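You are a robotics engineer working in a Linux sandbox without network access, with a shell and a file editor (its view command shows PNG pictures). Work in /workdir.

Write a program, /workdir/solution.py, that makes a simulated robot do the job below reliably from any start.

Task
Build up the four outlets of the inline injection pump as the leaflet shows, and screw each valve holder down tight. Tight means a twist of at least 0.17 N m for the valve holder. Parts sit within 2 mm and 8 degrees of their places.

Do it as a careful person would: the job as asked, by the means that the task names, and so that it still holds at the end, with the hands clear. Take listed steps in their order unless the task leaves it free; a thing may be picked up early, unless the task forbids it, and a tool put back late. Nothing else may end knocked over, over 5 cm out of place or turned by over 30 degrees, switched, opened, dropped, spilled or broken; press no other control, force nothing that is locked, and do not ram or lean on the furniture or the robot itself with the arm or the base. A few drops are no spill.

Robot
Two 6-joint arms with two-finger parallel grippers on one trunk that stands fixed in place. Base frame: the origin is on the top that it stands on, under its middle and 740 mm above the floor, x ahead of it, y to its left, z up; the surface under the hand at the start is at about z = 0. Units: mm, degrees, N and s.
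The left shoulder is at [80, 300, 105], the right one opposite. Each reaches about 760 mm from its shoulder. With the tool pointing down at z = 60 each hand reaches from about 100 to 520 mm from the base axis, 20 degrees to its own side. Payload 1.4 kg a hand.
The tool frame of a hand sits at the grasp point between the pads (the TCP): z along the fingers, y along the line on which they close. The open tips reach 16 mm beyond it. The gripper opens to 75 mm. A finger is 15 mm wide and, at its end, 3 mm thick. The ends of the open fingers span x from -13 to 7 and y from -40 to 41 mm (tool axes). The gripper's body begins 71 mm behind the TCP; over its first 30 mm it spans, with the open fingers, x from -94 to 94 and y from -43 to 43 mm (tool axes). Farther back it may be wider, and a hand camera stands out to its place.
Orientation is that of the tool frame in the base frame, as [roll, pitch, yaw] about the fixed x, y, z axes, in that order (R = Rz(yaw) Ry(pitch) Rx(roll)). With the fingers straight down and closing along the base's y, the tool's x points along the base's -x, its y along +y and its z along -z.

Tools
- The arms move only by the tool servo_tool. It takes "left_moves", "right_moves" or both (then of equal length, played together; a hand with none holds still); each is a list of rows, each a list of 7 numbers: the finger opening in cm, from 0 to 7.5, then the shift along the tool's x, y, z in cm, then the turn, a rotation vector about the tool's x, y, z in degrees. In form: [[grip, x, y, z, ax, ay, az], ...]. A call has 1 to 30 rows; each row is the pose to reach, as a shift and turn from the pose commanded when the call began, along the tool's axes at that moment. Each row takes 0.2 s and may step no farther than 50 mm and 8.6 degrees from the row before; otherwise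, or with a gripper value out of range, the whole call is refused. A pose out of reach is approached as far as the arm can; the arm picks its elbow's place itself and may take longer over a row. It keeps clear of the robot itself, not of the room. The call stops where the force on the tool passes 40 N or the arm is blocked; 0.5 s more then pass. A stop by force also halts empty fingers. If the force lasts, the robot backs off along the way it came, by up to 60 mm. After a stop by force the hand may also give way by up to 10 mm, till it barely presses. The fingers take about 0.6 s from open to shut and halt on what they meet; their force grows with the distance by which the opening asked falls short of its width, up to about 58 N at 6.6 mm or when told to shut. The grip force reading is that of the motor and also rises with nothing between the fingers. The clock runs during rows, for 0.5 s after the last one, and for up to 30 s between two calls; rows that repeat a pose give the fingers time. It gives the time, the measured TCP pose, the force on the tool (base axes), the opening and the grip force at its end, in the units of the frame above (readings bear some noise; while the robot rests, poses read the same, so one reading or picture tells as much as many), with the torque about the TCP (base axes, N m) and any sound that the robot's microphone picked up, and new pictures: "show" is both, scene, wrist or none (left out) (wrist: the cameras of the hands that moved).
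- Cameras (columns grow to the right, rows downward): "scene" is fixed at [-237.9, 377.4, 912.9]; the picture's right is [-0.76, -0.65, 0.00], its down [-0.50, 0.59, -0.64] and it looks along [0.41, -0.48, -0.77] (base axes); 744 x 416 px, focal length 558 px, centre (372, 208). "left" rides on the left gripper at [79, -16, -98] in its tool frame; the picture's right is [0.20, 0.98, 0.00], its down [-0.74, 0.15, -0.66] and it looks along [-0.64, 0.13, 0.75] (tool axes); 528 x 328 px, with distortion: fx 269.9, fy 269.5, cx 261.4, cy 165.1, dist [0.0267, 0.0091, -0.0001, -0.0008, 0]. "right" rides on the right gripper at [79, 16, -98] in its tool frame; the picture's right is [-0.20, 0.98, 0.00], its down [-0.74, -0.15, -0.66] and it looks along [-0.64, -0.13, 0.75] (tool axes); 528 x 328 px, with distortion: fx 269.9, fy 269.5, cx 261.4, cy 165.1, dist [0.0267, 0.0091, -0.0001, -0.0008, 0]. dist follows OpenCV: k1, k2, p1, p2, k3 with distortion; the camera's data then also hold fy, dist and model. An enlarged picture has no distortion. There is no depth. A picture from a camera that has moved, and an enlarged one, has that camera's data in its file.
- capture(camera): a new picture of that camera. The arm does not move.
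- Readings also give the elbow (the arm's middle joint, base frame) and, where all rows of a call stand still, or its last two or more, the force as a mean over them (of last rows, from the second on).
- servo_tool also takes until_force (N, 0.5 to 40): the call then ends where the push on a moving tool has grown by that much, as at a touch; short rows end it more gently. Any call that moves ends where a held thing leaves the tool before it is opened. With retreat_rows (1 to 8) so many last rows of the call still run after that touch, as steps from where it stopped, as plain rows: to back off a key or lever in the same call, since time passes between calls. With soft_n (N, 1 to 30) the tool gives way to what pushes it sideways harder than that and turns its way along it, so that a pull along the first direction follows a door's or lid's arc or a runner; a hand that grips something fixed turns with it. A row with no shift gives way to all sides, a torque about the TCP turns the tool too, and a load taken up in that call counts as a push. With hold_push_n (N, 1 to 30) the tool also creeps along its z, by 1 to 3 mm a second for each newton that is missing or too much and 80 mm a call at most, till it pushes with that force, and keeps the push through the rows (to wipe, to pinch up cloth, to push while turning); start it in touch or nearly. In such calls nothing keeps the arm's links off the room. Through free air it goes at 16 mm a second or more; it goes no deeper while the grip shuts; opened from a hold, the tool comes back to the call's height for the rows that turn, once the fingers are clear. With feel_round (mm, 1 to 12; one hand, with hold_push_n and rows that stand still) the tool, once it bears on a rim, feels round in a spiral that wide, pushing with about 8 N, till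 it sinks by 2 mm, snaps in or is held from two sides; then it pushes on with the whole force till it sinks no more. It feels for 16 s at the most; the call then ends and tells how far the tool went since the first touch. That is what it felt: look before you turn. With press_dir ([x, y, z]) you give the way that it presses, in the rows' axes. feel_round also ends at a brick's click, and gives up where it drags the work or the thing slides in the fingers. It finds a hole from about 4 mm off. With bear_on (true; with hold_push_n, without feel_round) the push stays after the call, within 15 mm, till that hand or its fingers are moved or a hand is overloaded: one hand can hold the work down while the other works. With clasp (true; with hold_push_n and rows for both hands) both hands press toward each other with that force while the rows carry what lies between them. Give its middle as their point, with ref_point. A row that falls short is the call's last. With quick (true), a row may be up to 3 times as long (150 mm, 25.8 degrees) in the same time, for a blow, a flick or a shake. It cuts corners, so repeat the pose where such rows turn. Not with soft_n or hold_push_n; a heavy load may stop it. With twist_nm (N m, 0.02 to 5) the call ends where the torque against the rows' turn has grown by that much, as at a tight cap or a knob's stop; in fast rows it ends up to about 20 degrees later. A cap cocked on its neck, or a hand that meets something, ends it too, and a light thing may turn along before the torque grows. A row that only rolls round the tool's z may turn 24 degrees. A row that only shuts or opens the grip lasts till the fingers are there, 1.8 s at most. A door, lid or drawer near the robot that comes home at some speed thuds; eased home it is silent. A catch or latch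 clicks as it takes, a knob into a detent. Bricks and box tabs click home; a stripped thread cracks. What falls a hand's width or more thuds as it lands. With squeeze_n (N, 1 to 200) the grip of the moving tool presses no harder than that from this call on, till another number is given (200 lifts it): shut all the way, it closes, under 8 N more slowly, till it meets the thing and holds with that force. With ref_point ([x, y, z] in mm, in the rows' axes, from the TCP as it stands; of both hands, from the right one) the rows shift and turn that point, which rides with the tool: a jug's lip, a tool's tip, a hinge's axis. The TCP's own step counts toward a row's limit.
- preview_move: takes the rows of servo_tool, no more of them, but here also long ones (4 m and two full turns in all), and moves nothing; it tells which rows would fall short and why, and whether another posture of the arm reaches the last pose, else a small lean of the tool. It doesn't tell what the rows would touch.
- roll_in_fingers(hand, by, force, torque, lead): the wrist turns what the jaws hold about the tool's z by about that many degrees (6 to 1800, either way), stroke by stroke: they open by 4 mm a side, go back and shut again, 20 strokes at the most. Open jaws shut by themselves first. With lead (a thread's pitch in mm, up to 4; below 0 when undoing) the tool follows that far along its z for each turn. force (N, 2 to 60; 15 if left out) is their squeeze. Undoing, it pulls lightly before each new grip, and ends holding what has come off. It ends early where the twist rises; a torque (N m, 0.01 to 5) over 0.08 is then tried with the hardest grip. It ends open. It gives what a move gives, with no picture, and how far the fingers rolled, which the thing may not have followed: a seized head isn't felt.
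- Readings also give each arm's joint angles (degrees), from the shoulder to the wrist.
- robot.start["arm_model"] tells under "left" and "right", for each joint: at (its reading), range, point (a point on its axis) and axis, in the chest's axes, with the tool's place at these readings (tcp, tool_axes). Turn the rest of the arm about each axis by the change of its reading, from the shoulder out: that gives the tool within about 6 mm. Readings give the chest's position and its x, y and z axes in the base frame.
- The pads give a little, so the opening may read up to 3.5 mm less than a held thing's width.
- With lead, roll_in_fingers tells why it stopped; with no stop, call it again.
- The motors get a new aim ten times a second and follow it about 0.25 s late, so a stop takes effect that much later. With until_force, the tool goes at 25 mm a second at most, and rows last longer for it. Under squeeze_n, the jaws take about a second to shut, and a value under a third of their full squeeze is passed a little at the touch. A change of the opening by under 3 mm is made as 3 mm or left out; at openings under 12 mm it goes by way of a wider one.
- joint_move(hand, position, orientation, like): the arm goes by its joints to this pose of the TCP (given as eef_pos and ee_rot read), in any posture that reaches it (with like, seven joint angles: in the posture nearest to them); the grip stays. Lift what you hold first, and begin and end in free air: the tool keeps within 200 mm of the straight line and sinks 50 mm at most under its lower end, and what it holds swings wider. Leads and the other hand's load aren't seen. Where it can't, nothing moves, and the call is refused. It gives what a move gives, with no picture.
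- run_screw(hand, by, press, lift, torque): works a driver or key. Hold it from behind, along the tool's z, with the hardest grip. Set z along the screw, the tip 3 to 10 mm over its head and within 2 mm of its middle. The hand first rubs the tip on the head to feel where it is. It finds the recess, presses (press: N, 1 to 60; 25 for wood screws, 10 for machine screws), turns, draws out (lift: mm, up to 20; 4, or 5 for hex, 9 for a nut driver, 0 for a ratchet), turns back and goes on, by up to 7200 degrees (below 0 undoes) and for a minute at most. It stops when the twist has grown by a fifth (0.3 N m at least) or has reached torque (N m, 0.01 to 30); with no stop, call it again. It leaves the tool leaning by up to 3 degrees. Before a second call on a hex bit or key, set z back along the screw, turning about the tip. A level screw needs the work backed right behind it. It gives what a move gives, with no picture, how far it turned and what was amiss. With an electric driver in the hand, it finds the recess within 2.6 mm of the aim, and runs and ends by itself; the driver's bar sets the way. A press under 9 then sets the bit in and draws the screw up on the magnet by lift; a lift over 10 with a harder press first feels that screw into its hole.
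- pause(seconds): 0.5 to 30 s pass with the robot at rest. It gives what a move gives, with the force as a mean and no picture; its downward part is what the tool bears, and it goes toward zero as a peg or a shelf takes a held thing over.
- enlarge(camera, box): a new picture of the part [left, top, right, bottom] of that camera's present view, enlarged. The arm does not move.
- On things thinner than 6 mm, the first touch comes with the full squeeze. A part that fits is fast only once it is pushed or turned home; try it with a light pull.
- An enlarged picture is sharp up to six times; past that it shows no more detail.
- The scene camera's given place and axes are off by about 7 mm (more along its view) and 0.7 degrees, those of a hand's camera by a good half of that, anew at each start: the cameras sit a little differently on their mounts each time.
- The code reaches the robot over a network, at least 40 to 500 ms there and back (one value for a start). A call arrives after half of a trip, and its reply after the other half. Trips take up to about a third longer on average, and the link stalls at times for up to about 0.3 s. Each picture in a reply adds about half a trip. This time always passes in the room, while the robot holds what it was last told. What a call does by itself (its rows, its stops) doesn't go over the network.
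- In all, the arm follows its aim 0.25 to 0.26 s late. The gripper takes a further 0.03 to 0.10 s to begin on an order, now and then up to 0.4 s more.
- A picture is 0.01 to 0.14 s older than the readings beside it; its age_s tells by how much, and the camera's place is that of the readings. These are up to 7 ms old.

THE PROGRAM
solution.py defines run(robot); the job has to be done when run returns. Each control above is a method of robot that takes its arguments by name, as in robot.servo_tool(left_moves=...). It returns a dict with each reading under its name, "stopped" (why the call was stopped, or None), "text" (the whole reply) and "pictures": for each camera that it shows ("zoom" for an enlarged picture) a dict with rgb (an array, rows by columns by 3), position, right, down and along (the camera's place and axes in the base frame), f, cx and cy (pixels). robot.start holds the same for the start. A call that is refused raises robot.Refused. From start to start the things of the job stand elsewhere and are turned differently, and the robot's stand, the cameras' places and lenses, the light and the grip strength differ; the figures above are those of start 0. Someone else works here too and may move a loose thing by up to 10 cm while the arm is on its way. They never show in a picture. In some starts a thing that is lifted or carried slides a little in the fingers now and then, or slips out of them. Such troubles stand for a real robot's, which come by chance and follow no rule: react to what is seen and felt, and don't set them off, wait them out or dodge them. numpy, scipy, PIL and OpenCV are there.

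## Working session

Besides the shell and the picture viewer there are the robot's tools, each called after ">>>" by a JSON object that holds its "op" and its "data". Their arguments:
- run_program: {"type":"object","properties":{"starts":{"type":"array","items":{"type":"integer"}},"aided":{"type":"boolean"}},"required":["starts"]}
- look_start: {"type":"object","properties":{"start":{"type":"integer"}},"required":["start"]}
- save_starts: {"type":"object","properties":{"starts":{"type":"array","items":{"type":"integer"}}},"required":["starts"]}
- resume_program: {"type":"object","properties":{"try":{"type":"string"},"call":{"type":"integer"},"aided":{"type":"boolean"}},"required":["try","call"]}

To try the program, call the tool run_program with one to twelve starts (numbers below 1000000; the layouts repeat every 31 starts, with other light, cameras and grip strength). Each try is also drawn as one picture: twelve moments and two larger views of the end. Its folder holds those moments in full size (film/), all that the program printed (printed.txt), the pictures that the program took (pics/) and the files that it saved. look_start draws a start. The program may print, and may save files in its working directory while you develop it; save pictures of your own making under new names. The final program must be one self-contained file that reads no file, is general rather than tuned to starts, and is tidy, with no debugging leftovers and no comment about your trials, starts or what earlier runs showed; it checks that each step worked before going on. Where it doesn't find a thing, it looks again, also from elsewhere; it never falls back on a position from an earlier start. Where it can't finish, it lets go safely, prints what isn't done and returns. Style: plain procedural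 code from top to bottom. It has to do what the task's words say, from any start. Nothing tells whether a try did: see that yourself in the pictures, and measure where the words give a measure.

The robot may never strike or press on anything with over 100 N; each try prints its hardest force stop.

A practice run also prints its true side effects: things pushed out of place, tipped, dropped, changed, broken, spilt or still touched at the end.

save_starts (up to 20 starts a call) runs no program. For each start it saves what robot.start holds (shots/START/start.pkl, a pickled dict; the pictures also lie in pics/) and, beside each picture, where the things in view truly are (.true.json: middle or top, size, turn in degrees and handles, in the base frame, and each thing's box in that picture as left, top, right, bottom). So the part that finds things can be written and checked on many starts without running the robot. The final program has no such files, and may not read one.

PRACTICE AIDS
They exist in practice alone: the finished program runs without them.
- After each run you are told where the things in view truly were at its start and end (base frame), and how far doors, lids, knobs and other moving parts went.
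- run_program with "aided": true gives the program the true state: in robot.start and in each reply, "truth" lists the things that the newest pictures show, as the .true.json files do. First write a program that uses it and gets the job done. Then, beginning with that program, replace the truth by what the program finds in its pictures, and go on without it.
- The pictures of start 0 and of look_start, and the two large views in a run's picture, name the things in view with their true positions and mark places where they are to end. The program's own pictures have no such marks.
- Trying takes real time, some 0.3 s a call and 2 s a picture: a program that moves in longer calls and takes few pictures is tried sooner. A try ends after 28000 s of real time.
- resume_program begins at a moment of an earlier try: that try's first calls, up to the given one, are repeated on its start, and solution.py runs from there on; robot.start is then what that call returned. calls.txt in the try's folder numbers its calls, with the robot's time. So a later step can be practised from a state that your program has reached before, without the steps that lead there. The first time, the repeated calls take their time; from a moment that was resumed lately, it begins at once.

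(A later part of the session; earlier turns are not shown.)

```bash
cd /workdir && cat src/e_moves.py src/f_looks.py
```

```text
# ---------------------------------------------------------------- moves

def reading():
    T = pose(S.reply[S.arm.hand + '_eef_pos'])
    T[:3, :3] = Rotation.from_euler('xyz', S.reply[S.arm.hand + '_ee_rot'], degrees=True).as_matrix()
    return T


def note(reply):
    """Take in a reply. The joint angles are made finer by the reading of the tool's pose."""
    S.reply, hand = reply, S.arm.hand
    q = np.array(reply[hand + '_joint angles'])[JOINTS]
    fine = solve(chain, reading(), q, np.array([q - 3, q + 3]))
    S.q, S.width = q if fine is None else fine, reply[hand + '_width']


def tool():
    return tool_at(S.q)


def fingertips():
    return apply(tool(), (0, 0, TIP))


def between(waypoints, mm, degrees):
    """Joint angles along the waypoints, in steps no longer than given."""
    steps = []
    for a, b in zip(waypoints, waypoints[1:]):
        poses = [chain(q)[0] for q in np.linspace(a, b, 5)]
        size = [untwist(inv(A) @ B) for A, B in zip(poses, poses[1:])]
        n = int(4 * max(max(norm(d[:3]) / mm, norm(d[3:]) / degrees) for d in size)) + 1
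        steps += list(np.linspace(a, b, n + 1)[1:])
    return steps


def rows_for(steps, opening):
    """The robot's rows for the steps. A turn that passes 180 degrees is carried on."""
    origin, rows = inv(chain(S.aim)[0]), [np.zeros(7)]
    for q in steps:
        d = untwist(origin @ chain(q)[0])
        turn = min((d[3:], d[3:] - 360 * unit(d[3:])), key=lambda turn: norm(turn - rows[-1][4:]))
        rows.append(np.r_[opening / 10, d[:3] / 10, turn])
    return {S.arm.hand + '_moves': np.array(rows[1:]).tolist()}


def play(steps, opening=None, **options):
    """Run through the joint angles, a row each. A part that gets lost is a trouble, and so is a stop not asked for.

    Rows count from the joints' last aim. Noting that as nearer to where they are makes up for some of their lag.
    """
    S.opening = opening or S.opening
    steps = between([S.aim] + list(steps), 45, 8.2)
    for k in range(0, len(steps), 30):
        asked = {key: value for key, value in options.items() if key != 'show' or k + 30 >= len(steps)}
        note(S.robot.servo_tool(**rows_for(steps[k:k + 30], S.opening), **asked))
        S.aim = S.q if S.reply['stopped'] else steps[k:k + 30][-1]
        if S.held and S.width < S.opening + 2:
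            name, S.held, S.in_vain, point = S.held.kind.name, None, [], fingertips()
            floor = floor_under(point[None])[0]
            S.last_seen = np.r_[point[:2], floor + 5] if point[2] < floor + 50 else None
            raise RuntimeError(f'a {name} has slipped out of the fingers')
        if S.reply['stopped'] and 'twist_nm' in options:
            return
        if S.reply['stopped'] or 'would meet' in S.reply['text']:
            S.barred.append(S.q)
            S.knocked = bool(S.reply['stopped'])
            raise RuntimeError('the arm has been stopped on its way')
    S.aim = S.q + 0.75 * np.clip(S.aim - S.q, -0.7, 0.7)


def allowed(way):
    """Whether the robot would go the whole way without coming too near itself, with its fingers as they stand."""
    steps = between(way, 60, 20)
    rows = rows_for(steps[::-1 - len(steps) // 30][::-1], min(75, S.width))
    return 'short' not in S.robot.preview_move(**rows)['text']


def narrow(opening):
    if not S.held and S.width > opening + 4:
        play([S.aim] * 3, opening)


def clamp(width, **options):
    play([S.aim] * 3, width - 7, squeeze_n=SQUEEZE, **options)


def let_go(opening, **options):
    S.held = None
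    play([S.aim] * 3, min(opening, 75), squeeze_n=200, **options)


def straight(goal, mm=8.0):
    """Joint angles along the straight line to the goal, as far as the arm reaches."""
    steps, start = [S.q], tool()
    d = untwist(inv(start) @ goal)
    for share in np.linspace(0, 1, int(max(norm(d[:3]) / mm, norm(d[3:]) / 5)) + 2)[1:]:
        q = joints_for(start @ twist(d * share), steps[-1], 0.0)
        if q is None:
            break
        steps.append(q)
    return steps[1:] or steps


def rise(height):
    play(straight(shifted(tool(), height)))


def creep(goal, **options):
    steps = straight(goal, 1.5)
    play(steps + steps[-1:], **options)


def stir(goal, **options):
    """Circle about the goal, ever wider and then ever closer."""
    radii = np.interp(range(25), (0, 9, 15, 24), (0.5, 3, 3, 0))
    play([straight(pose(apply(flat(0, 0, 0, 60 * n), (r, 0, 0))) @ goal)[-1] for n, r in enumerate(radii)], **options)


def rocking(q):
    """Joint angles that rock about q ever less. That frees the joints of most of the lag that friction has left."""
    return [q + share * np.array([0.5, 0.4, -0.8, 0.6, 0.8, 0.8]) for share in (1, -0.8, 0.6, -0.4, 0.2, 0)]


def settle(goal, slack=0.8):
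    """Go to the goal, and again, ever less strictly, till friction leaves the fingertips within the slack of it."""
    q = joints_for(goal, S.q, 0.0)
    need(q is not None, 'a place is out of reach')
    for n in range(5):
        play(straight(goal, 6)[:-1] + rocking(q))
        off = norm(fingertips() - apply(goal, (0, 0, TIP)))
        if off < slack * (1 + n / 3) or n and off > 4.5:
            break


# ---------------------------------------------------------------- keeping clear

def pose_of(part):
    return part.anchor.pose @ part.place


def things(spare=None):
    """The pump, the board and the parts whose places are known, as (pose, shape)."""
    return [(a.pose, a.form) for a in (S.pump, S.board)] + [
        (pose_of(p), p.kind.form) for p in S.parts if p.anchor and p is not spare]


def furniture():
    return [(pose(foot_of(S.arm)), ARM_FOOT), (pose(foot_of(S.other)), IDLE_ARM), (flat(0, 0), MAST)]


def obstacles(spare=None):
    """All that the hand keeps clear of. Behind the work, where the leaflets lean, it does not go at all."""
    back = max(apply(S.board.pose, BOARD.corners)[:, 0].max(), S.pump.pose[0, 3] + 90, S.back)
    return things(spare) + furniture() + [(flat(0, 0), TABLE), (flat(back, 0), LEAFLETS)]


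def unseen():
    """The space over the table in which the parts that are still missing may stand."""
    return [(flat(0, 0, 45), TABLE)] if missing() else []


def hand_points(width):
    """Points over the hand, in the tool frame, from the fingertips back."""
    points = []
    for z in (TIP, 13, 7, 0, -7, -14, -21, -28, -34, -40, -44, -47, -50, -53, -56, -66):
        back = np.interp(-z, (-TIP, 4, 28, 43, 47, 56), (-5.6, -21, -42, -66, -77, -95))
        across = np.linspace(back, 6.5, 4 + int(-back / 12)) if z > 0 or z % 2 == 0 else (back, 6.5)
        for y in (width / 2, width / 2 + np.interp(-z, (-TIP, 5, 46, 66), (3, 6.6, 24, 30))):
            points += [(x, s * y, z) for x in across for s in (1, -1)]
    points += [(x, y, z) for x in np.linspace(-95, 8, 8) for y in np.linspace(-43, 43, 7) for z in (-68, -92)]
    points += [np.add(p, (-43, 0, 0)) for z in (-120, -155, -190) for p in polygon(32, z, 6)]
    points += [S.camera[:3, 3] + (3, 0, -12) + s * 18 * axis for axis in np.eye(3) for s in (1, -1)]
    return np.array(points, float)


def clearance(q, points, solids, least):
    """The hand's room at q, as a multiple of what it should have: least at the fingertips, more behind them. Only
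    fingers at close work may go low over clutter."""
    T, joints = true_chain(q)[:2]
    p, upper = apply(S.fix @ T, points), joints[2] - joints[1]
    if over_clutter(p[(p[:, 2] < 40 + 3 * least) & ((points[:, 2] < -15) | (least > 2))]):
        return 0.0
    along = np.clip((p - joints[1]) @ upper / (upper @ upper), 0, 1)
    own = min(norm(p - joints[1] - np.outer(along, upper), axis=1).min() - 36, distances(p, furniture()[:1]).min())
    forearm = distances(np.linspace(joints[2], joints[4], 12), solids).min() - 32
    room = distances(p, solids) / (least + 0.07 * np.clip(12 - points[:, 2], 0, 80))
    return min(room.min(), own / 20, forearm / 10, *(norm(q - barred) / 15 for barred in S.barred))


def raised(q, height, out):
    """Joint angles with the tool lifted from q to a height, and on the slant as far out from the arm's foot as given."""
    T = tool_at(q)
    away, up = (T[:3, 3] - foot_of(S.arm)) * (1, 1, 0), height - T[2, 3]
    return within_reach(pose(unit(away) * np.clip(out - norm(away), 0, up) + (0, 0, up)) @ T, q) if up > 0 else q


def free_ways(start, goal):
    """Ways between two postures that go up, across and down, if need be swung out from the mast. The lowest roomy ones
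    come first, and then the tight ones."""
    points, solids, tight, enough = hand_points(S.width), obstacles(), [], 0.3
    if S.held:
        points = np.vstack([points, apply(inv(S.hold), S.held.kind.form.corners[::3])])
    ends = [tool_at(q)[:3, 3] for q in (start, goal)]
    near_foot = min(norm((end - foot_of(S.arm))[:2]) for end in ends) < 140
    tops_at = functools.cache(lambda height, out: [raised(q, height, out) for q in (start, goal)])
    heights = (0, 45, 60, 80, 100, 130, 160, 185, 205, 225, 245, 265)
    for swung, height, out in itertools.product((180, 60, 30), heights, (0, 170)[:1 + near_foot]):
        tops = tops_at(height, out)
        if swung < 180 and max(abs(q[0]) for q in tops) < swung or height + out and tops[0] is start and tops[1] is goal:
            continue
        across = [tops[0], *(np.r_[np.clip(q[0], -swung, swung), q[1:]] for q in tops), tops[1]]
        upright = [q for q in between([start, tops[0]], 14, 8) + between([tops[1], goal], 14, 8)
                   if norm(ends - tool_at(q)[:3, 3], axis=1).min() > 12]
        least = 1
        for room in itertools.chain((clearance(q, points, solids + unseen(), 9) for q in between(across, 14, 8)),
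                                    (2 * clearance(q, points, solids, 1.5) for q in upright)):
            least = min(least, room)
            if least < enough:
                break
        else:
            if least == 1:
                yield [start, *across, goal]
            else:
                tight, enough = [[start, *across, goal]] + tight, min(1, least + 0.05)
    yield from tight


def route(goal, begun=()):
    """The first free way to a posture that the robot allows, or None. It may go on from a way already begun."""
    *lead, start = begun or [S.q]
    ways = (lead + way for way in free_ways(start, goal))
    return next((way for way in itertools.islice(ways, 5) if allowed(way)), None)


def follow(way, opening=None, **options):
    """Go along the way, and set the fingers to the opening at its end."""
    corners = [q for k, q in enumerate(way) if k == 0 or norm(q - way[k - 1]) > 1e-6]
    play(sum((between([a, b], 30, 7) + [b] for a, b in zip(corners, corners[1:])), []))
    play(rocking(way[-1]), opening, **options)


def travel(goal, opening=None, **options):
    """Go to a pose of the tool, leaned as its reach asks, by the lowest free way."""
    narrow(opening or 75)
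    S.fix = np.eye(4)
    q = within_reach(goal)
    way = norm((tool_at(q) - goal)[:3, 3]) < 20 and route(q)
    if not way:
        S.barred.append(q)
        raise RuntimeError('there is no free way')
    follow(way, opening, **options)


# ---------------------------------------------------------------- looking with the hand camera

def hand_picture(raw, q, width):
    pic = prepare(raw, tool_at(q) @ S.camera)
    pic.q, pic.width = q, width
    return aim(pic)


def aim(pic, T=None):
    """Set the picture's camera, and the fingers in front of it, by the present calibration or by a tool's pose."""
    T = tool_at(pic.q) if T is None else T
    pic.camera, pic.cover = T @ S.camera, [(T, fingers(round(pic.width), 1.2))]
    return pic


def pictures(point=None, zoom=3.0):
    """The hand camera's present picture, and an enlarged one round the point."""
    hand = S.arm.hand
    raw = S.reply['pictures'].get(hand) or S.robot.capture(camera=hand)['pictures'][hand]
    pics = [hand_picture(raw, S.q, S.width)]
    if point is not None:
        size = np.array(pics[0].rgb.shape[1::-1])
        middle = np.clip(project(pics[0], point), size / zoom / 2, size - size / zoom / 2)
        corners = np.r_[middle - size / zoom / 2, middle + size / zoom / 2]
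        pics.append(hand_picture(S.robot.enlarge(camera=hand, box=corners.tolist())['pictures']['zoom'], S.q, S.width))
    return pics


def find_fingers(pics):
    """Set where the camera is on the hand, by the fingers' outline in pictures with the same opening."""
    edges = []
    for s in (1, -1):
        y = pics[0].width / 2 + 0.07
        edges += line((5.5, s * y, 15.5), (-5, s * y, 15.5)) + line((-6.5, s * y, 14.3), (-21, s * y, -5.3))
        edges += line((6.43, s * (y + 3.26), 12.5), (6.69, s * (y + 5.87), -2.5))
        edges += line((6.2, s * (y + 0.4), 15.6), (6.5, s * (y + 2.2), 15.9)) * 2
    form = shape(edges, [], step=0.8)
    mean = SimpleNamespace(**vars(pics[0]))
    mean.im = np.percentile([features(pic.rgb, 0.7) for pic in pics], 70, axis=0).astype('f4') * np.float32([1, 0, 0])
    mean.gx, mean.gy = gradients(mean.im)
    mean.camera, mean.cover = S.camera, []
    points, ways = outline(edges, 1.5, np.zeros(3))
    normals = normals_of(mean, points, ways)[1]
    shifts = np.stack(np.meshgrid(*[np.arange(-10, 10.1, 1.0)] * 3), -1).reshape(-1, 3)
    g = contrast(mean, project(mean, points[:, None] + shifts), normals)
    start = pose(shifts[(g / (g + 0.05)).mean(0).argmax()])
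    found = fit([mean], [(start, form)], [], start, (3, 3, 3, 0.2, 0.2, 0.2), (1.5, 1, 1, 0.7, 0.7, 0.7))
    S.camera = inv(found.motion @ start) @ S.camera
    return found.score


def held_thing():
    return [(tool() @ inv(S.hold), S.held.kind.form)] if S.held else []


def locate(pics, anchor, wide=0.0):
    """Correct the tool's pose by the pump or the board in the pictures, searching as wide as given. Gives the fit."""
    own = [p for p in S.parts if p.anchor is anchor is S.board]
    shown = [(anchor.pose, anchor.form)] + [(pose_of(p), p.kind.form) for p in own]
    others = [(pose_of(p), p.kind.form) for p in S.parts if p.anchor and not p.anchor is anchor is S.board]
    others += [(a.pose, a.form) for a in (S.pump, S.board) if a is not anchor] + held_thing()
    T, start = tool_at(pics[0].q), np.eye(4)
    if wide:
        start = align(pics[0], shown, others, wide)
        found = fit(pics, [(start @ P, form) for P, form in shown], others, start @ T, (8, 8, 8, 3, 3, 3),
                    (5, 4, 4, 3, 3, 2, 2, 1.5, 1, 0.7, 0.7))
    else:
        found = fit(pics, shown, others, T, (1.5, 1.5, 1.5, 0.15, 0.15, 0.15), (3, 2, 1.5, 1, 0.7, 0.4))
    found.good = found.score > 0.35 and found.count > 60
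    if found.good:
        S.fix = inv(found.motion @ start) @ S.fix
        spread = inv(found.info + np.eye(6) * 1e-2) * 2 + PLAY
        found.sighting = SimpleNamespace(q=pics[0].q, anchor=anchor, weight=inv(spread),
                                         tool=inv(anchor.pose) @ tool_at(pics[0].q))
        for pic in pics:
            aim(pic).doubt = 0.25
    return found


def locate_nearer(pics, point):
    """Correct the tool's pose by whichever of pump and board is nearer to the point and shows."""
    for anchor in sorted((S.pump, S.board), key=lambda a: norm(a.pose[:2, 3] - point[:2])):
        if locate(pics, anchor).good:
            break
    return pics


def look(anchor, point, zoom=3.0, learn=False):
    """Pictures round the point, with the tool's pose corrected by the anchor. To learn keeps that for calibrating."""
    pics = pictures(point, zoom)
    if anchor is S.table:
        return locate_nearer(pics, point)
    found = locate(pics, anchor)
    if not found.good:
        found = locate(pics, anchor, 4)
    if not found.good:
        S.moved = anchor
        raise RuntimeError(f'the {anchor.name} is not where it was')
    if learn:
        S.sightings.append(found.sighting)
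    return pics


def shows(pic, points, screens):
    """How well the picture shows each point: not behind the screens, and less at its rim, from afar or at a slant."""
    eye, seen = pic.camera[:3, 3], in_view(pic, points)
    if seen.any():
        seen[seen] = ~hidden(points[seen], eye, screens + pic.cover)
    uv = project(pic, points)
    inside = np.minimum(uv, pic.rgb.shape[1::-1] - uv).min(1).clip(0, 45) / 45
    return seen * inside * unit(eye - points)[:, 2].clip(0) ** 1.5 * np.minimum(1, 280 / norm(eye - points, axis=1))


def best_view(point, distances, worth, earlier, wary):
    """The way to the posture, unlike the earlier pictures', whose view of the point has most worth, or None.

    A wary view keeps high over all that is not known yet, and over the holders to come.
    """
    S.fix, options = np.eye(4), []
    rays = unit(np.array([(0, -0.37, 1), (0, -0.17, 1), (-0.45, -0.33, 1), (0.45, -0.33, 1)]))
    for turn, lean in itertools.product(range(-105, 106, 35), range(-24, 37, 12)):
        R = flat(0, 0, 0, bearing(point)) @ pose(turn=(0, -lean, 0)) @ flat(0, 0, 0, turn) @ FLIP
        turned_by = [norm(untwist(inv(R) @ tool_at(pic.q))[3:]) for pic in earlier]
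        for ray, distance in itertools.product(rays, distances):
            T = pose(point - apply(R @ S.camera, ray * distance)) @ R
            eye = aim(S.lens, T).camera[:3, 3]
            novelty = min([1] + [0.1 + wary * angle / 70 + 1.5 * norm(unit(pic.camera[:3, 3] - point) - unit(eye - point))
                                 for pic, angle in zip(earlier, turned_by)])
            if apply(T, (0, 0, TIP))[2] > 110 * wary:
                options.append((novelty * worth(S.lens), T))
    points, solids = hand_points(75), obstacles() + unseen() + [(S.pump.pose, CROWN)] * wary
    for merit, T in sorted(options, key=lambda option: -option[0]):
        q = joints_for(T, None, 3.0) if merit > 0 else None
        way = q is not None and clearance(q, points, solids, 12 + 10 * wary) >= 1 and route(q)
        if way:
            return way
    return None


def views_of(points, count, distances, screens, zoom=None, slant=None):
    """The pictures of the points from up to count postures, if asked from about a slant. With a zoom they are near
    views, and enlarged too."""
    views, middle = [], points.mean(0)

    def worth(pic):
        off = 0 if slant is None else np.degrees(np.arccos(unit(pic.camera[:3, 3] - middle)[2])) - slant
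        return shows(pic, points, screens).sum() / (1 + (off / 7) ** 2)

    for _ in range(count):
        way = best_view(middle, distances, worth, [view[0] for view in views], not zoom)
        if way:
            follow(way, None if S.held else 75, show='wrist')
            views.append(pictures(middle, zoom) if zoom else pictures())
    return views


def register(views, point):
    """Set the cameras of several views as well as the pump or the board in them allows."""
    for pics in views:
        S.fix = np.eye(4)
        locate_nearer([aim(pic) for pic in pics], point)
    S.fix = np.eye(4)
    return views


def middle_of(k, T):
    return apply(T, (0, 0, k.height / 2))


def refit(pics, part, T, sigma, reaches):
    """Fit a part that is not held, starting from pose T. The motions are along level axes through its middle."""
    found = fit(pics, [(T, part.kind.form)], things(part), pose(middle_of(part.kind, T)), sigma, reaches)
    found.pose = found.motion @ T
    return found


def outline_score(pic, T, form):
    """How well the picture shows the outline of a thing at pose T against what is behind it."""
    uv, normals = normals_of(pic, *seen_edges(pic, [(T, form)], things()))
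    hull = cv2.convexHull(project(pic, apply(T, form.corners)).astype('f4'))
    outer = [cv2.pointPolygonTest(hull, p, True) < 2 for p in uv]
    return support(pic, uv, normals)[outer].sum() / (sum(outer) + 3) if any(outer) else 0.0


def check_hold(pics):
    """See whether the held part has slid or turned in the fingers, and go by that from now on."""
    k, T = S.held.kind, tool() @ inv(S.hold)

    def fit_from(slide, sigma):
        start = T @ pose((0, 0, k.waist)) @ twist(slide) @ pose((0, 0, -k.waist))
        found = fit(pics, [(start, k.form)], things(), start @ pose((0, 0, k.waist)), sigma, (2, 1.5, 1, 0.6, 0.4))
        found.pose = found.motion @ start
        found.slid = norm(middle_of(k, found.pose) - middle_of(k, T))
        found.tipped = lean_of(inv(T) @ found.pose)
        found.merit = found.score + outline_score(pics[-1], found.pose, k.form) - 0.03 * found.slid - 0.01 * found.tipped
        return found

    best = fit_from(np.zeros(6), (0.6, 0.3, 0.6, 0.5, 1.5, 2))
    if best.score < 0.5:
        slides = [(x, 0, z, 0, pivot, 0) for x in (-3, 0, 3) for z in (-5, -2.5, 0, 2.5) for pivot in (-12, 0, 12)]
        other = max((fit_from(slide, (2, 0.3, 2, 1, 6, 8)) for slide in slides), key=lambda found: found.merit)
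        best = other if other.merit > best.merit + 0.2 else best
    if best.score > 0.4 and (best.slid > 1.0 or best.tipped > 1.5 + 30 / k.height):
        S.hold = inv(best.pose) @ tool()
```

```bash
cd /workdir && cat src/g_survey.py src/h_plan.py
```

```text
# ---------------------------------------------------------------- finding the work

def kind(name, form, colour, height, home, width, waist, bite, gates, release, seat, play, rests, slack):
    """colour: its brightness and colour contrasts, less those of the table.
    home: the row on the board and the height of the foot there.
    width, waist, bite: the fingers close on that width at that height, and their tips reach so far beyond it.
    gates, release, seat: the foot's heights over the pump where it may catch, where it is let go and where it sits.
    play: how much higher it may seem in a picture and still be in place.
    rests: the leans at which it rests on a flat top. slack: the lean from which it falls back on its foot."""
    return SimpleNamespace(**locals(), reversible=form is WASHER or form is SPRING)


BLACK, STEEL, COPPER, BRASS = (-1.15, -0.19, -0.08), (-0.45, -0.13, -0.04), (-0.45, 0.66, -0.14), (-0.45, 0.57, 0.24)
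KINDS = [kind('pump barrel', BARREL, BLACK, 47.3, (-78, 12), 22, 43, 5, (0, -22.5), -34, -60, 6, (0, 85.4, 180), 3),
         kind('delivery valve', VALVE, STEEL, 22.3, (-22, 12), 14, 11.3, 4.3, (0,), -5.5, -12.7, 3, (0, 109), 28),
         kind('copper washer', WASHER, COPPER, 2, (30, 20), 22, 1, 2.3, (9.5, 5), 0.6, -8.5, 3.5, (0,), 45),
         kind('valve spring', SPRING, BLACK, 19, (80, 12), 11.5, 13, 5, (9.5,), 4, 3.3, 7.5, (0, 90), 14),
         kind('valve holder', HOLDER, BRASS, 47, None, 22, 27, 5, (22, 3.5), -1.4, -7, 7.5, (0, 90), 10)]
SQUEEZE = 35


def bore(i, z=0.0, yaw=0.0):
    return S.pump.pose @ flat(BORES[i], 0, z, yaw)


def scene_pictures():
    """The scene camera's view, in four enlarged pieces."""
    h, w = S.robot.start['pictures']['scene']['rgb'].shape[:2]
    boxes = [[x * w, y * h, (x + 0.53) * w, (y + 0.53) * h] for x in (0, 0.47) for y in (0, 0.47)]
    return [prepare(S.robot.enlarge(camera='scene', box=b)['pictures']['zoom']) for b in boxes]


def spot(pics, anchor, centre, half, yaws):
    """Set the pump's or the board's rough pose from the pictures."""
    T = sweep(pics, anchor.form, np.r_[centre[:2], anchor.height], half, 3, yaws)
    found = fit(pics, [(T, anchor.form)], [], T, (5, 5, 0.1, 0.5, 0.5, 3), (5, 4, 3))
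    anchor.pose = anchor.spotted = level(found.motion @ T, anchor.height)


def face_pump(pics):
    """Turn the pump's pose round if its governor, which has the colour of its top, shows at the other end."""
    top, governor = grid((0, 0), (100, 0), 50, 0)[0], grid((-128, 0), (10, 20), 5, -15).reshape(-1, 3)
    poses, misfits = [S.pump.pose, S.pump.pose @ flat(0, 0, 0, 180)], []
    for T in poses:
        misfit = [1.0]
        for pic in pics:
            a, b = (p[in_view(pic, p) & ~hidden(p, pic.camera[:3, 3], pic.cover)]
                    for p in (apply(T, top), apply(T, governor)))
            if len(a):
                misfit += list(norm((colours(pic, b) - np.median(colours(pic, a), 0)) * (0.3, 1, 1), axis=1))
        misfits.append(np.mean(np.minimum(misfit, 0.4)))
    S.pump.pose = S.pump.spotted = poses[np.argmin(misfits)]


def overviews(anchor):
    half, z = ((90, 90), 25) if anchor is S.board else ((110, 22), 1)
    points = apply(anchor.pose, grid((0, 0), half, 22, z).reshape(-1, 3))
    screens = [(a.pose, a.form) for a in (S.pump, S.board) if a is not anchor]
    return [view[0] for view in views_of(points, 4, (200, 240, 290), screens)]


def surroundings(pics):
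    """More pictures, so that with the given ones they show the work and the table all round it."""
    places = CELLS[::5, ::5].reshape(-1, 3)
    places = places[(distances(places, things(), 200) < 170) & (norm(places - foot_of(S.arm), axis=1) < 500)]
    places[:, 2] = floor_under(places) + 6
    places = places[(distances(places, obstacles()) > 3) & (places[:, 0] > 0)]
    screens, near, more = things()[:2] + furniture(), norm(places[:, None] - places, axis=2) < 100, []
    wanted = np.prod([1 - shows(aim(pic), places, screens) for pic in pics], axis=0)
    while len(more) < 12 and (near @ wanted).max() > 5:
        patch = near[(near @ wanted).argmax()]
        way = best_view(np.average(places, 0, wanted * patch), (250, 310),
                        lambda pic: wanted * (0.3 + patch) @ shows(pic, places, screens), [], True)
        if way:
            follow(way, 75, show='wrist')
            more += pictures()
            wanted *= 1 - shows(more[-1], places, screens)
        wanted[patch] *= 0.7
    return more


def measure(pics, reaches):
    """Calibrate on pictures of the pump and the board, which may show so many degrees off, round by round."""
    earlier = S.sightings
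    for reach in reaches:
        S.sightings = list(earlier)
        for pic, anchor in itertools.product(pics, (S.pump, S.board)):
            S.fix = np.eye(4)
            found = locate([aim(pic)], anchor, reach)
            if found.score > 0.55 and found.count > (200 if anchor is S.pump else 800):
                S.sightings.append(found.sighting)
        calibrate()
    for anchor in (S.pump, S.board):
        need(sum(s.anchor is anchor for s in S.sightings) > 1, f'the {anchor.name} was not found')


def find_again(anchor):
    """Find the pump or the board after it has been moved."""
    former = SimpleNamespace(**vars(anchor))
    for s in S.sightings:
        if s.anchor is anchor:
            s.anchor = former
    yaws = yaw_of(anchor.pose) + np.arange(-45, 46, 3.0)
    spot(overviews(anchor) + scene_pictures(), anchor, anchor.pose[:3, 3], (130, 130), yaws)
    measure(overviews(anchor), (6, 4))


def choose_arm(hand):
    S.arm, S.other = arm_of(hand), arm_of('left' if hand == 'right' else 'right')
    raw = S.robot.start['pictures'][hand]
    note(S.robot.start)
    S.camera = inv(reading()) @ from_axes(raw['right'], raw['down'], raw['along'], raw['position'])
    S.lens, S.aim = hand_picture(raw, S.q, 75), S.q


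def make_room():
    """Draw the hand on the pump's side back from the leaflets, and swing the other aside if it is near the board."""
    hands = ('left', 'right') if S.pump.pose[1, 3] < 0 else ('right', 'left')
    for hand, back, aside in zip(hands, ((-30, 0, 110), (-100, 0, 50)), (55, 0)):
        choose_arm(hand)
        if not aside or abs(foot_of(S.arm)[1] - S.board.pose[1, 3]) < 420:
            q = within_reach(pose(back) @ tool(), S.q)
            follow([S.q, q, q - (aside, 0, 0, 0, 0, 0)])


def survey():
    """Find the pump and the board, and calibrate the arm and its camera on them."""
    pics = scene_pictures()
    for anchor in (S.pump, S.board):
        spot(pics, anchor, (300, 0), (250, 820), np.arange(0, 360, 4.0))
    face_pump(pics)
    make_room()
    seen = overviews(S.board) + overviews(S.pump)
    find_fingers(seen)
    measure(seen, (10, 4, 3))
    more = surroundings(seen)
    measure(more, (4,))
    S.before = [aim(pic) for pic in seen + more]
    taken = map_table(S.before)
    search(S.before)
    map_clutter(taken)
    S.at_first = things()[2:]


def begin(robot):
    S.robot, S.cal, S.fix, S.held, S.sightings = robot, np.zeros(len(EXPECTED)), np.eye(4), None, []
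    S.opening, S.moved, S.barred, S.refused, S.back, S.clutter = 75, None, [], [], 0, np.zeros(CELLS.shape[:2])
    S.last_seen, S.knocked, S.in_vain = None, False, []
    choose_arm('right')
    S.table = SimpleNamespace(name='table', pose=np.eye(4))
    S.pump = SimpleNamespace(name='pump', form=PUMP, height=PUMP_TOP, pose=None)
    S.board = SimpleNamespace(name='parts board', form=BOARD, height=0.0, pose=None)
    S.parts = [SimpleNamespace(kind=k, anchor=k.home and S.board, place=k.home and flat(k.home[0], v, k.home[1]),
                               bore=None, done=False, tries=0, misses=0) for k in KINDS for v in COLUMNS]


# ---------------------------------------------------------------- the bare table

CELL = 5.0
CELLS = grid((200, 0), (350, 850), CELL, 0)


def map_table(pics):
    """Note the table's colour, and where the pictures show it bare. Gives where they show only something else."""
    places, seen, shades, rough = CELLS.reshape(-1, 3), [], [], []
    for pic in pics:
        eye, uv = pic.camera[:3, 3], project(pic, CELLS)
        shown = in_view(pic, places) & (norm(places - eye, axis=1) < 2.2 * eye[2])
        shown[shown] = ~hidden(places[shown] + (0, 0, 1), eye, things() + pic.cover)
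        seen.append(shown.reshape(CELLS.shape[:2]))
        shades.append(sample(cv2.blur(pic.im, (3, 3)), uv))
        rough.append(sample(cv2.dilate(np.sqrt((pic.gx ** 2 + pic.gy ** 2).sum(2)), None), uv))
    seen, shades, rough = np.array(seen), np.array(shades), np.array(rough)
    S.beige = np.median(shades[seen & (distances(places, things()).reshape(CELLS.shape[:2]) < 50)], 0)
    S.bare = (seen & (norm((shades - S.beige) * (0.08, 1, 1), axis=3) < 0.09) & (rough < 0.05)).any(0)
    return seen.any(0) & ~S.bare


def map_clutter(taken):
    """Note where the table is taken by things that have nothing to do with the job."""
    known = [(T, form) for T, form in obstacles() if form is not TABLE]
    strange = taken & (distances(CELLS.reshape(-1, 3) + (0, 0, 5), known).reshape(taken.shape) > 15)
    S.clutter = cv2.dilate(cv2.morphologyEx(strange.astype('u1'), cv2.MORPH_OPEN, None), None, iterations=2)


def over_clutter(points):
    cells = np.round((points[:, :2] - CELLS[0, 0, :2]) / CELL).astype(int).clip(0, np.array(CELLS.shape[1::-1]) - 1)
    return S.clutter[cells[:, 1], cells[:, 0]].any()


def free_spots(count):
    """Places on the bare table, in easy reach and with room about them, the best first."""
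    bare = cv2.morphologyEx(S.bare.astype('u1'), cv2.MORPH_CLOSE, np.ones((2, 2)))
    room = cv2.distanceTransform(bare, cv2.DIST_L2, 3) * CELL
    reach = norm(CELLS - foot_of(S.arm), axis=2)
    usable = (room > 22) & (reach > 150) & (reach < 400)
    solids = [(T, form) for T, form in obstacles() if form is not TABLE]
    if usable.any():
        room[usable] = np.minimum(room[usable] + 10, distances(CELLS[usable] + (0, 0, 5), solids))
    merit, spots = np.where(usable & (room > 30), room - np.abs(reach - 240) / 5, -np.inf), []
    while len(spots) < count and merit.max() > -np.inf:
        spots.append(CELLS[np.unravel_index(merit.argmax(), merit.shape)])
        merit[norm(CELLS - spots[-1], axis=2) < 45] = -np.inf
    return spots


# ---------------------------------------------------------------- planning grips
# A hold is the tool's pose in the frame of the part between the fingers. The fingers close along the part's y and may
# be tilted about that line: for reach, or to take up a part that lies.

TILTS = [0] + [s * tilt for tilt in (4, 8, 12, 16, 20, 25, 30, 36, 42, 48, 55, 63, 72, 85, 100, 115, 130, 150)
               for s in (1, -1)]
NO_WAY = (np.inf, None)


def cheapest(options):
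    return min(options, key=lambda option: option[0], default=NO_WAY)


def ranked(options):
    return sorted((option for option in options if option[0] < np.inf), key=lambda option: option[0])


def hold_of(k, tilt, share=1.0, roll=0, waist=None):
    """The hold at a tilt, with a share of the full bite, at the part's waist or at another height. Tilted fingers take
    a washer near their lower corner."""
    aside = np.clip(-tilt / 4, -3, 3) if k.form is WASHER else 0
    return pose((0, 0, waist or k.waist), (0, -tilt, 0)) @ FLIP @ pose((aside - 0.4, 0, share * k.bite - TIP), (0, 0, roll))


def styles(k):
    """The ways to lay the fingers on a kind of part, the plainest first: tilt, roll, and the height and width there.

    From the side, a valve is taken by its flange. Any part can be taken by its ends, and a holder by its neck.
    """
    by_side = [(tilt, 0, *((2.2, 22) if k.form is VALVE and abs(tilt) > 30 else (k.waist, k.width))) for tilt in TILTS]
    by_ends = [(90, roll, k.height / 2, k.height) for roll in (90, -90)]
    return by_side + by_ends + [(tilt, 0, 43.5, 12) for tilt in TILTS[:21] if k.form is HOLDER]


def cost_of(T, rises, points, solids):
    """How awkward the tool's pose and the rises above it are; infinite if out of reach or without room. A part is
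    never held just as planned, so more is asked before it is taken than after."""
    if T[2, 2] > -0.4 or abs(wrap(bearing(T[:3, 3]) - yaw_of(T) + 180)) > 135:
        return np.inf
    if distances(apply(shifted(T, rises[0]), points[::3]), solids).min() < 0:
        return np.inf
    q, room, spare = None, 2.5, 10
    for height in rises:
        q = joints_for(shifted(T, height), q, 1.0 if S.held else 3.0)
        if q is None:
            return np.inf
        room, spare = min(room, clearance(q, points, solids, 0.8)), min(spare, np.abs(q - S.arm.limits).min())
        if room < (0.25 if S.held else 0.55):
            return np.inf
    return 10 / room ** 2 + 10 / spare ** 2 + (q[5] / 100) ** 2


def out_of_sight(k, P, T):
    """The share of a part at pose P that the pump hides from the camera as the tool comes down to pose T."""
    top = apply(P, k.form.corners[::7] + (0, 0, 0.5))
    return np.mean([hidden(top, apply(shifted(T, height), S.camera[:3, 3]), things()[:1]) for height in (0, 50)])


def opening_for(k, width):
    return width + (11 if k.form is HOLDER else 8)


def permitted(T, opening):
    """Whether the robot lets the tool come down to pose T and a little beyond, if that folds the arm tightly."""
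    q = within_reach(pose(3 * unit(foot_of(S.arm) - T[:3, 3]) - (0, 0, 3)) @ T)
    if q[2] > 125 and all(norm(q - refused) > 3 for refused in S.refused):
        narrow(opening)
        if allowed([S.q, raised(q, 150, 170), raised(q, 90, 0), q]):
            return True
        S.refused.append(q)
    return q[2] <= 125


def grips(k, P, solids, most_tilt=180):
    """The ways to take a part at pose P, the straightest first: cost, turn of the part's frame, hold and width."""
    lean = lean_of(P)
    turns = [flat(0, 0, 0, yaw + np.degrees(np.arctan2(P[2, 1], P[2, 0])) * (lean >= 30)) for yaw in range(0, 360, 10)]
    if k.reversible and lean > 60:
        turns += [pose((0, 0, k.height)) @ FLIP @ turn for turn in turns]
    turns = [turn for turn in turns if abs((P @ turn)[2, 1]) < 0.55]
    for tilt, roll, waist, width in styles(k):
        by_flats = k.form is HOLDER and lean < 30 and width == k.width
        points = np.vstack([hand_points(opening_for(k, width)), hand_points(width - 2)[:48]])
        for share in (1.0, 0.6, 0.25) if abs(tilt) <= most_tilt else ():
            hold = hold_of(k, tilt, share, roll, waist)
            options = ranked((cost_of(P @ turn @ hold, (1, 15, 36)[:2 + (k.form is BARREL)], points, solids)
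                              + 30 * (P @ turn)[2, 1] ** 2 + 20 * out_of_sight(k, P, P @ turn @ hold), turn)
                             for turn in turns[::6 if by_flats else 1])
            cost, turn = next((option for option in options
                               if permitted(P @ option[1] @ hold, opening_for(k, width))), NO_WAY)
            if cost < np.inf:
                yield cost + (abs(tilt) + abs(roll)) / 3 + (1 - share) * 180 / k.bite ** 2, turn, hold, width
                break


def lowest_finger(hold):
    points = apply(hold, hand_points(22))
    return points[norm(points[:, :2], axis=1) < 32, 2].min()


def release_height(k, hold):
    return max(k.release, 0.4 - lowest_finger(hold))


def swing(i, hold, solids):
    """The longest row of yaws, falling, through which the hand can turn a holder in bore i."""
    points, rows = hand_points(33), [[]]
    for yaw in bearing(bore(i)[:3, 3]) - yaw_of(S.pump.pose) + np.arange(130, -131, -10):
        if cost_of(bore(i, 0, yaw) @ hold, (-6, 3), points, solids) < np.inf:
            rows[-1].append(yaw)
        else:
            rows.append([])
    return max(rows, key=len)


def into_bore(k, hold, i, solids):
    """The cost and the best yaw for setting a part that is held so into bore i."""
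    release, points = release_height(k, hold), hand_points(k.width + 8)
    if release > k.gates[-1] - (0.5 if S.held else 1.5):
        return NO_WAY
    if k.form is HOLDER:
        yaws = swing(i, hold, solids)
        likings = [(yaw, max(0, 120 - yaw + yaws[-1]) / 10) for yaw in yaws[:-6]]
    else:
        likings = [(yaw, (wrap(yaw - 90) / 60) ** 2) for yaw in range(0, 360, 10)]
    return cheapest((cost_of(bore(i, 0, yaw) @ hold, (release + 1.2, k.gates[0] + 7), points, solids) + liking, yaw)
                    for yaw, liking in likings)


def places_aside(k, hold, leans, solids):
    """The poses on the bare table at which a part that is held so can be set down at one of the leans."""
    points, spots = hand_points(32), free_spots(8)
    for lean in np.copysign(leans, hold[0, 2]):
        for place in spots:
            poses = [pose(place) @ resting(k, lean, heading) for heading in range(0, 360, 15)]
            for _, P in ranked((cost_of(P @ hold, (1.5, 25), points, solids), P) for P in poses):
                if permitted(P @ hold, 32):
                    yield P


def place_to_stand(k, hold, solids):
    return next(places_aside(k, hold, (0, k.slack / 2, k.slack), solids), None)


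def place_to_lie(k, hold, solids):
    """The place to lay the part down from which it is best taken up so as to stand it."""
    places = itertools.islice(places_aside(k, hold, k.rests[1:2], solids), 30)
    options = ranked((cost, P, next_hold) for P in places
                     for cost, _, next_hold, _ in itertools.islice(grips(k, P, solids, 50 + k.slack), 3))
    return next((P for _, P, next_hold in options if place_to_stand(k, next_hold, solids) is not None), None)


def grips_on(part, solids):
    """The ways to take the part where it is. One that seems to have sunk into its top is taken to rest on it."""
    corners = apply(pose_of(part), part.kind.form.corners)
    low = corners[corners[:, 2] < corners[:, 2].min() + 1]
    sunk = np.median(floor_under(low) - low[:, 2])
    if 0 < sunk < 7:
        part.place = shifted(part.place, sunk + 0.4)
    return grips(part.kind, pose_of(part), solids)


def grip_for_bore(part, i):
    """How to grip the part so that it goes into bore i, or None."""
    solids, best = obstacles(part), NO_WAY
    for cost, *grip in grips_on(part, solids):
        tilt = lean_of(grip[1] @ FLIP)
        if best[0] < 5 + tilt / 3 or tilt > 60 or grip[2] < part.kind.width:
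            break
        cost += into_bore(part.kind, grip[1], i, solids)[0]
        best = cheapest([best, (cost, grip)])
    return best[1]


def grip_to_set_aside(part):
    """How to grip the part so that it can be set down to be gripped anew, or None."""
    solids = obstacles(part)
    options = ranked(grips_on(part, solids))[:6]
    for place_for, (_, *grip) in itertools.product((place_to_stand, place_to_lie), options):
        if place_for(part.kind, grip[1], solids) is not None:
            return grip
    return None
```

```bash
cd /workdir && cat src/i_handle.py
```

```text
# ---------------------------------------------------------------- taking and setting down

def put(part, T):
    """Note the part's pose. On the board it goes with the board."""
    u, v, _ = apply(inv(S.board.pose), middle_of(part.kind, T))
    part.anchor, part.bore = S.board if abs(u) < 100 and abs(v) < 95 else S.table, None
    part.place, S.back = inv(part.anchor.pose) @ T, max(S.back, T[0, 3] + 30)


def lose(part, how):
    """Give up what is known of the part's place, so that it is looked for anew."""
    S.last_seen, S.in_vain, part.anchor, part.bore = middle_of(part.kind, pose_of(part)), [], None, None
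    raise RuntimeError(f'a {part.kind.name} {how}')


def watch(part, first=False, shift=np.eye(4)):
    """Look at a part that is about to be taken, and note just where it is. On the table it is its own landmark."""
    k, T, on_table = part.kind, shift @ pose_of(part), part.anchor is S.table
    if on_table and not first:
        pics = pictures(middle_of(k, T), 2.6)
    else:
        pics = look(part.anchor, middle_of(k, T), 2.6, first)
    if first:
        T = pose((apply(align(pics[1], [(T, k.form)], things(part), 3), middle_of(k, T)) - middle_of(k, T)) * (1, 1, 0)) @ T
    found = refit(pics, part, T, (1.5, 1.5, 0.7 if on_table else 0.05, 0.2, 0.2, 4), (2.5, 2, 1.5, 1, 0.6, 0.4))
    part.place = inv(part.anchor.pose) @ found.pose
    return found.score > 0.33 or found.count < 20


def take(part, turn, hold, width):
    """Line the open fingers up with the part by eye, close them and lift it. Tips that come down to the top on which it
    rests may meet that a little early."""
    k, goal, part.tries = part.kind, pose_of(part) @ turn @ hold, part.tries + 1
    early = max(0, 1.5 - distances(apply(goal, hand_points(width + 4)[:16]), obstacles(part)).min())
    over = max(apply(pose_of(part), k.form.corners)[:, 2].max() + 10, 70) - apply(goal, (0, 0, TIP))[2]
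    travel(shifted(goal, over), opening_for(k, width), show='wrist')
    there = watch(part, first=True)
    if there:
        play(straight(shifted(pose_of(part) @ turn @ hold, 5)))
    for leeway in (1, 1.2, 1.4, 1.6, 1.8):
        if there:
            settle(pose_of(part) @ turn @ hold, 0.8 + early)
            there = watch(part)
        error = untwist(inv(pose_of(part) @ turn @ hold) @ tool())
        short = -error[2] - early
        if norm(error[:2]) < leeway and max(error[2], short) < leeway * k.bite / 4.5:
            break
    if not there:
        S.barred.append(S.q)
        lose(part, 'is not where it was')
    need(norm(error[:2]) < 2.6 and error[2] < 2.6 and short < k.bite / 2, f'the fingers did not get round a {k.name}')
    clamp(width, show='wrist')
    need(-3.5 < S.width - width < 4, f'the fingers did not close on a {k.name}')
    off_centre = apply(inv(tool()) @ pose_of(part) @ turn @ hold, (0, 0, TIP - k.bite))[1]
    watch(part, shift=pose(-off_centre * tool()[:3, 1]))
    S.hold = inv(pose_of(part) @ turn) @ tool()
    S.held, part.anchor, part.misses = part, None, 0
    rise(36 if k.form is BARREL else 15)


def carry(goal):
    """Take the held part to the goal: low as far as a free spot on the way, so as not to go high over other parts."""
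    S.fix = np.eye(4)
    here, there = tool()[:3, 3], goal[:3, 3]
    detour, place = cheapest((norm((p - here)[:2]) + norm((p - there)[:2]) - norm((there - here)[:2]), p)
                             for p in free_spots(14))
    way = None
    if detour < 200 and floor_under(here[None])[0] > 0:
        turned_with_arm = flat(*place[:2], here[2], bearing(place) - bearing(here)) @ pose(-here) @ tool()
        low = route(within_reach(turned_with_arm))
        way = low and route(within_reach(goal), low[:-1])
    if way:
        follow(way, show='wrist')
    else:
        travel(goal, show='wrist')


def set_aside():
    """Set the held part down on the bare table, standing if that can be done, and see how it has come to rest."""
    k, solids = S.held.kind, obstacles()
    P = place_to_stand(k, S.hold, solids)
    if P is None:
        P = place_to_lie(k, S.hold, solids)
    need(P is not None, f'there is no place to set a {k.name} down')
    travel(shifted(P @ S.hold, 15), show='wrist')
    check_hold(look(S.table, middle_of(k, P) + (0, 0, 15), 2.3))
    creep(P @ S.hold)
    let_go(S.width + 10)
    rise(k.height + 10)
    need(examine(middle_of(k, P)), f'a {k.name} that was set down is not there')


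# ---------------------------------------------------------------- into the bore

PECKS = [(0, 0), (0, 0)] + [(r * np.cos(a), 0.7 * r * np.sin(a)) for r in (1.1, 2.3)
                            for a in np.radians((0, 180, 60, 240, 120, 300))]


def foot_in_bore(i):
    """Look at the held part over bore i. Gives where its foot is, from the middle of the mouth."""
    check_hold(look(S.pump, apply(tool(), (0, 0, TIP + 4)), 2.4))
    return (inv(bore(i)) @ tool() @ inv(S.hold))[:3, 3]


def lower(i, yaw):
    """Lower the held part into bore i. Where it catches it is drawn back and tried a little to the side."""
    k, part = S.held.kind, S.held
    part.misses += 1
    carry(bore(i, k.gates[0] + 7, yaw) @ S.hold)
    check_hold(look(S.pump, apply(tool(), (0, 0, TIP + 4)), 2.4, learn=True))
    for gate in k.gates:
        for x, y in PECKS:
            aim_at = bore(i, 0, yaw) @ pose((x, y, 0))
            for _ in range(2):
                settle(shifted(aim_at, gate + 2.5) @ S.hold)
                if norm(foot_in_bore(i)[:2] - apply(inv(bore(i)), aim_at[:3, 3])[:2]) < 0.8:
                    break
            depth = max(gate - 3.5, release_height(k, S.hold))
            creep(shifted(aim_at, depth) @ S.hold, show='wrist')
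            foot = foot_in_bore(i)
            if k.form is HOLDER and gate == k.gates[-1] and foot[2] > depth + 1.5:
                stir(shifted(aim_at, depth + 0.8) @ S.hold, show='wrist')
                foot = foot_in_bore(i)
            if foot[2] < depth + 1.5 and (gate > k.gates[-1] or norm(foot[:2]) < 2.1):
                break
            rise(3)
        else:
            raise RuntimeError(f'a {k.name} does not go into bore {i + 1}')
    if depth > release_height(k, S.hold) + 0.5:
        creep(shifted(aim_at, release_height(k, S.hold)) @ S.hold)


def seat(part, i):
    part.anchor, part.bore, part.done, part.place = S.pump, i, False, flat(BORES[i], 0, part.kind.seat)
    S.barred, S.refused = [], []


def washer_height(pic, part):
    """How far over its seat the washer is, by where the picture shows copper. Infinite if none shows in the bore."""
    eye, mouth, overlaps = pic.camera[:3, 3], bore(part.bore), []
    places = apply(mouth, grid((0, 0), (17, 17), 0.5, 0).reshape(-1, 3))
    red = sample(pic.rgb, project(pic, places)[None])[0] @ (1, 0, -1) * (colours(pic, places)[:, 1] > S.beige[1] + 0.25)
    copper = red > 0.55 * np.percentile(red, 97)
    for height in np.arange(0, 15, 1.5):
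        points = eye + (places - eye) * (mouth[2, 3] - 7 + height - eye[2]) / (mouth[2, 3] - eye[2])
        face = (abs(norm(points[:, :2] - mouth[:2, 3], axis=1) - 9.3) < 1.85) & ~hidden(points, eye, things(part))
        overlaps.append((np.sum(face & copper) / (np.sum(face | copper) + 1), height))
    overlap, height = max(overlaps)
    return height if overlap > 0.4 else np.inf


def sits(part):
    """Look into the part's bore at a slant. Tells whether it sits there as it should."""
    rim = apply(bore(part.bore), polygon(9, -7, 12))
    for pics in views_of(rim, 1, (150, 180), things()[:1], 4, 19):
        if not locate(pics, S.pump).good:
            return False
        if part.kind.form is WASHER:
            return washer_height(pics[1], part) < part.kind.play
        found = refit(pics, part, pose_of(part), (0.4, 0.4, 2, 1, 1, 0.01), (3, 2, 1, 0.6, 0.4))
        return found.score * plausible(pics[1:], part, found.pose) > 0.45 and found.x[2] < part.kind.play
    return False


def tap(part, liked):
    """Press a valve or a washer that has caught in the mouth down with the fingertips, one each side of the valve.
    They come at about the liked yaw."""
    i, points, solids, options = part.bore, hand_points(17.5), obstacles(part), []
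    for tilt, yaw in itertools.product((0, 4, 8, 12, 16), range(0, 360, 15)):
        hold = hold_of(KINDS[2], tilt)
        touch = bore(i, -lowest_finger(hold), yaw) @ hold
        options.append((cost_of(touch, (2, 18), points, solids) + tilt / 2 + (wrap(yaw - liked, 180) / 15) ** 2, touch))
    cost, touch = cheapest(options)
    if cost < np.inf:
        travel(shifted(touch, 24), 17.5, show='wrist')
        look(S.pump, bore(i)[:3, 3])
        settle(shifted(touch, 18))
        look(S.pump, bore(i)[:3, 3])
        creep(shifted(touch, -1.5))
        rise(25)


def confirm(part):
    """See that a part that has been set into its bore sits there. If it does not, find where it is."""
    k, i, part.done = part.kind, part.bore, True
    if sits(part):
        return
    for yaw in (90, 150) if k.form is VALVE or k.form is WASHER else ():
        tap(part, yaw)
        if sits(part):
            return
    part.anchor = part.bore = None
    found = examine(bore(i)[:3, 3])
    need(found and found.bore == i, f'a {k.name} does not sit in bore {i + 1}')
    found.done = True


def fit_part(i, yaw):
    """Set the held part into bore i and let go."""
    part, k = S.held, S.held.kind
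    lower(i, yaw)
    if k.form is HOLDER:
        return start_thread(i, yaw)
    let_go(k.width + 7)
    seat(part, i)
    rise(k.height - k.waist + 15)
    calibrate()


# ---------------------------------------------------------------- screwing

PITCH = 1.5


def arc(i, hold, start, end):
    """Joint angles that take the hand about bore i from one (height, yaw) of the holder to another."""
    steps = [S.q]
    for z, yaw in np.linspace(start, end, int(abs(end[1] - start[1]) / 7) + 2)[1:]:
        steps.append(joints_for(bore(i, z, yaw) @ hold, steps[-1], 0.0))
        need(steps[-1] is not None, 'a turn is out of reach')
    return steps[1:]


def turn_holder(i, hold, z, angle, **options):
    """Turn the gripped holder clockwise by the angle, following its thread. Gives its height and yaw after that."""
    start = yaw_of(inv(bore(i)) @ tool() @ inv(hold))
    play(arc(i, hold, (z, start), (z - PITCH * angle / 360, start - angle)), **options)
    end = start - angle + wrap(yaw_of(inv(bore(i)) @ tool() @ inv(hold)) - start + angle)
    return z - PITCH * (start - end) / 360, end


def start_thread(i, yaw):
    """Give the held holder, which bears on its thread, a first turn before letting go."""
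    part, last = S.held, min(swing(i, S.hold, obstacles()) + [yaw - 10])
    z, end = turn_holder(i, S.hold, part.kind.release, min(120, yaw - last), twist_nm=0.3)
    let_go(33)
    seat(part, i)
    part.place = flat(BORES[i], 0, z + 0.5, end)


def watch_holder(part, learn=False):
    """Look at a holder in its bore. Gives its height and the yaw of its flats."""
    pics = look(S.pump, middle_of(part.kind, pose_of(part)), 2.3, learn)
    found = max((refit(pics, part, pose_of(part) @ flat(0, 0, 0, yaw), (0.2, 0.2, 1, 0.2, 0.2, 6), (2, 1.5, 1, 0.6, 0.4))
                 for yaw in (0, 20, 40)), key=lambda found: found.score)
    if found.score < 0.35:
        lose(part, 'is not in its bore')
    seen = inv(S.pump.pose) @ found.pose
    part.place = flat(BORES[part.bore], 0, seen[2, 3], yaw_of(seen))
    return seen[2, 3], yaw_of(seen)


def twist_felt():
    return S.reply[S.arm.hand + '_moment'][2]


def screw(part):
    """Screw a holder down stroke by stroke, and then in small steps till its twist is well over what is asked."""
    i, k, solids = part.bore, part.kind, obstacles(part)
    holds = [hold_of(k, tilt) for tilt in (0, 4, 8, 12, 16, 20, 25)]
    _, hold, yaws = cheapest((n - min(len(yaws), 19), hold, yaws)
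                             for n, hold in enumerate(holds) for yaws in [swing(i, hold, solids)])
    need(len(yaws) > 8, f'the hand cannot turn a holder in bore {i + 1}')
    z, flats = part.place[2, 3], yaw_of(part.place)
    now = inv(bore(i, z)) @ tool() @ inv(hold)
    if norm(apply(now, (0, 0, k.waist)) - (0, 0, k.waist)) > 8 or S.width < 30:
        travel(bore(i, z + 32, yaws[0] - (yaws[0] - flats) % 60) @ hold, 33, show='wrist')
        z, flats = watch_holder(part)
        now = flat(0, 0, 0, yaws[0] - (yaws[0] - flats) % 60)
    play(straight(bore(i, z, yaw_of(now)) @ hold))
    for stroke in range(40):
        start = yaws[0] + 2 - (yaws[0] + 2 - flats) % 60
        now = yaws[0] - 130 + wrap(yaw_of(inv(bore(i)) @ tool() @ inv(hold)) - yaws[0] + 130)
        back, wary = arc(i, hold, (z, now), (z, start)), stroke % 5 == 0 or stroke == 1
        play(back + rocking(back[-1]), show='wrist' if wary else 'none')
        if wary:
            z, flats = watch_holder(part, learn=True)
            start += wrap(flats - start, 60)
            settle(bore(i, z, start) @ hold, 1.5)
        clamp(k.width)
        idle = twist_felt()
        z, flats = turn_holder(i, hold, z, min(180, start - yaws[-1]), twist_nm=0.3)
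        while S.reply['stopped'] or twist_felt() - idle > 0.12:
            flats = flats + 360 * round((start - 90 - flats) / 360)
            part.done = z < k.seat + 1.5 and twist_felt() - idle > 0.34
            if part.done or flats < yaws[-1] or S.width > k.width + 1:
                break
            z, flats = turn_holder(i, hold, z, 5)
        let_go(33)
        part.place = flat(BORES[i], 0, z, flats)
        if part.done:
            rise(35)
            return calibrate()
    raise RuntimeError(f'the valve holder in bore {i + 1} does not get tight')
```

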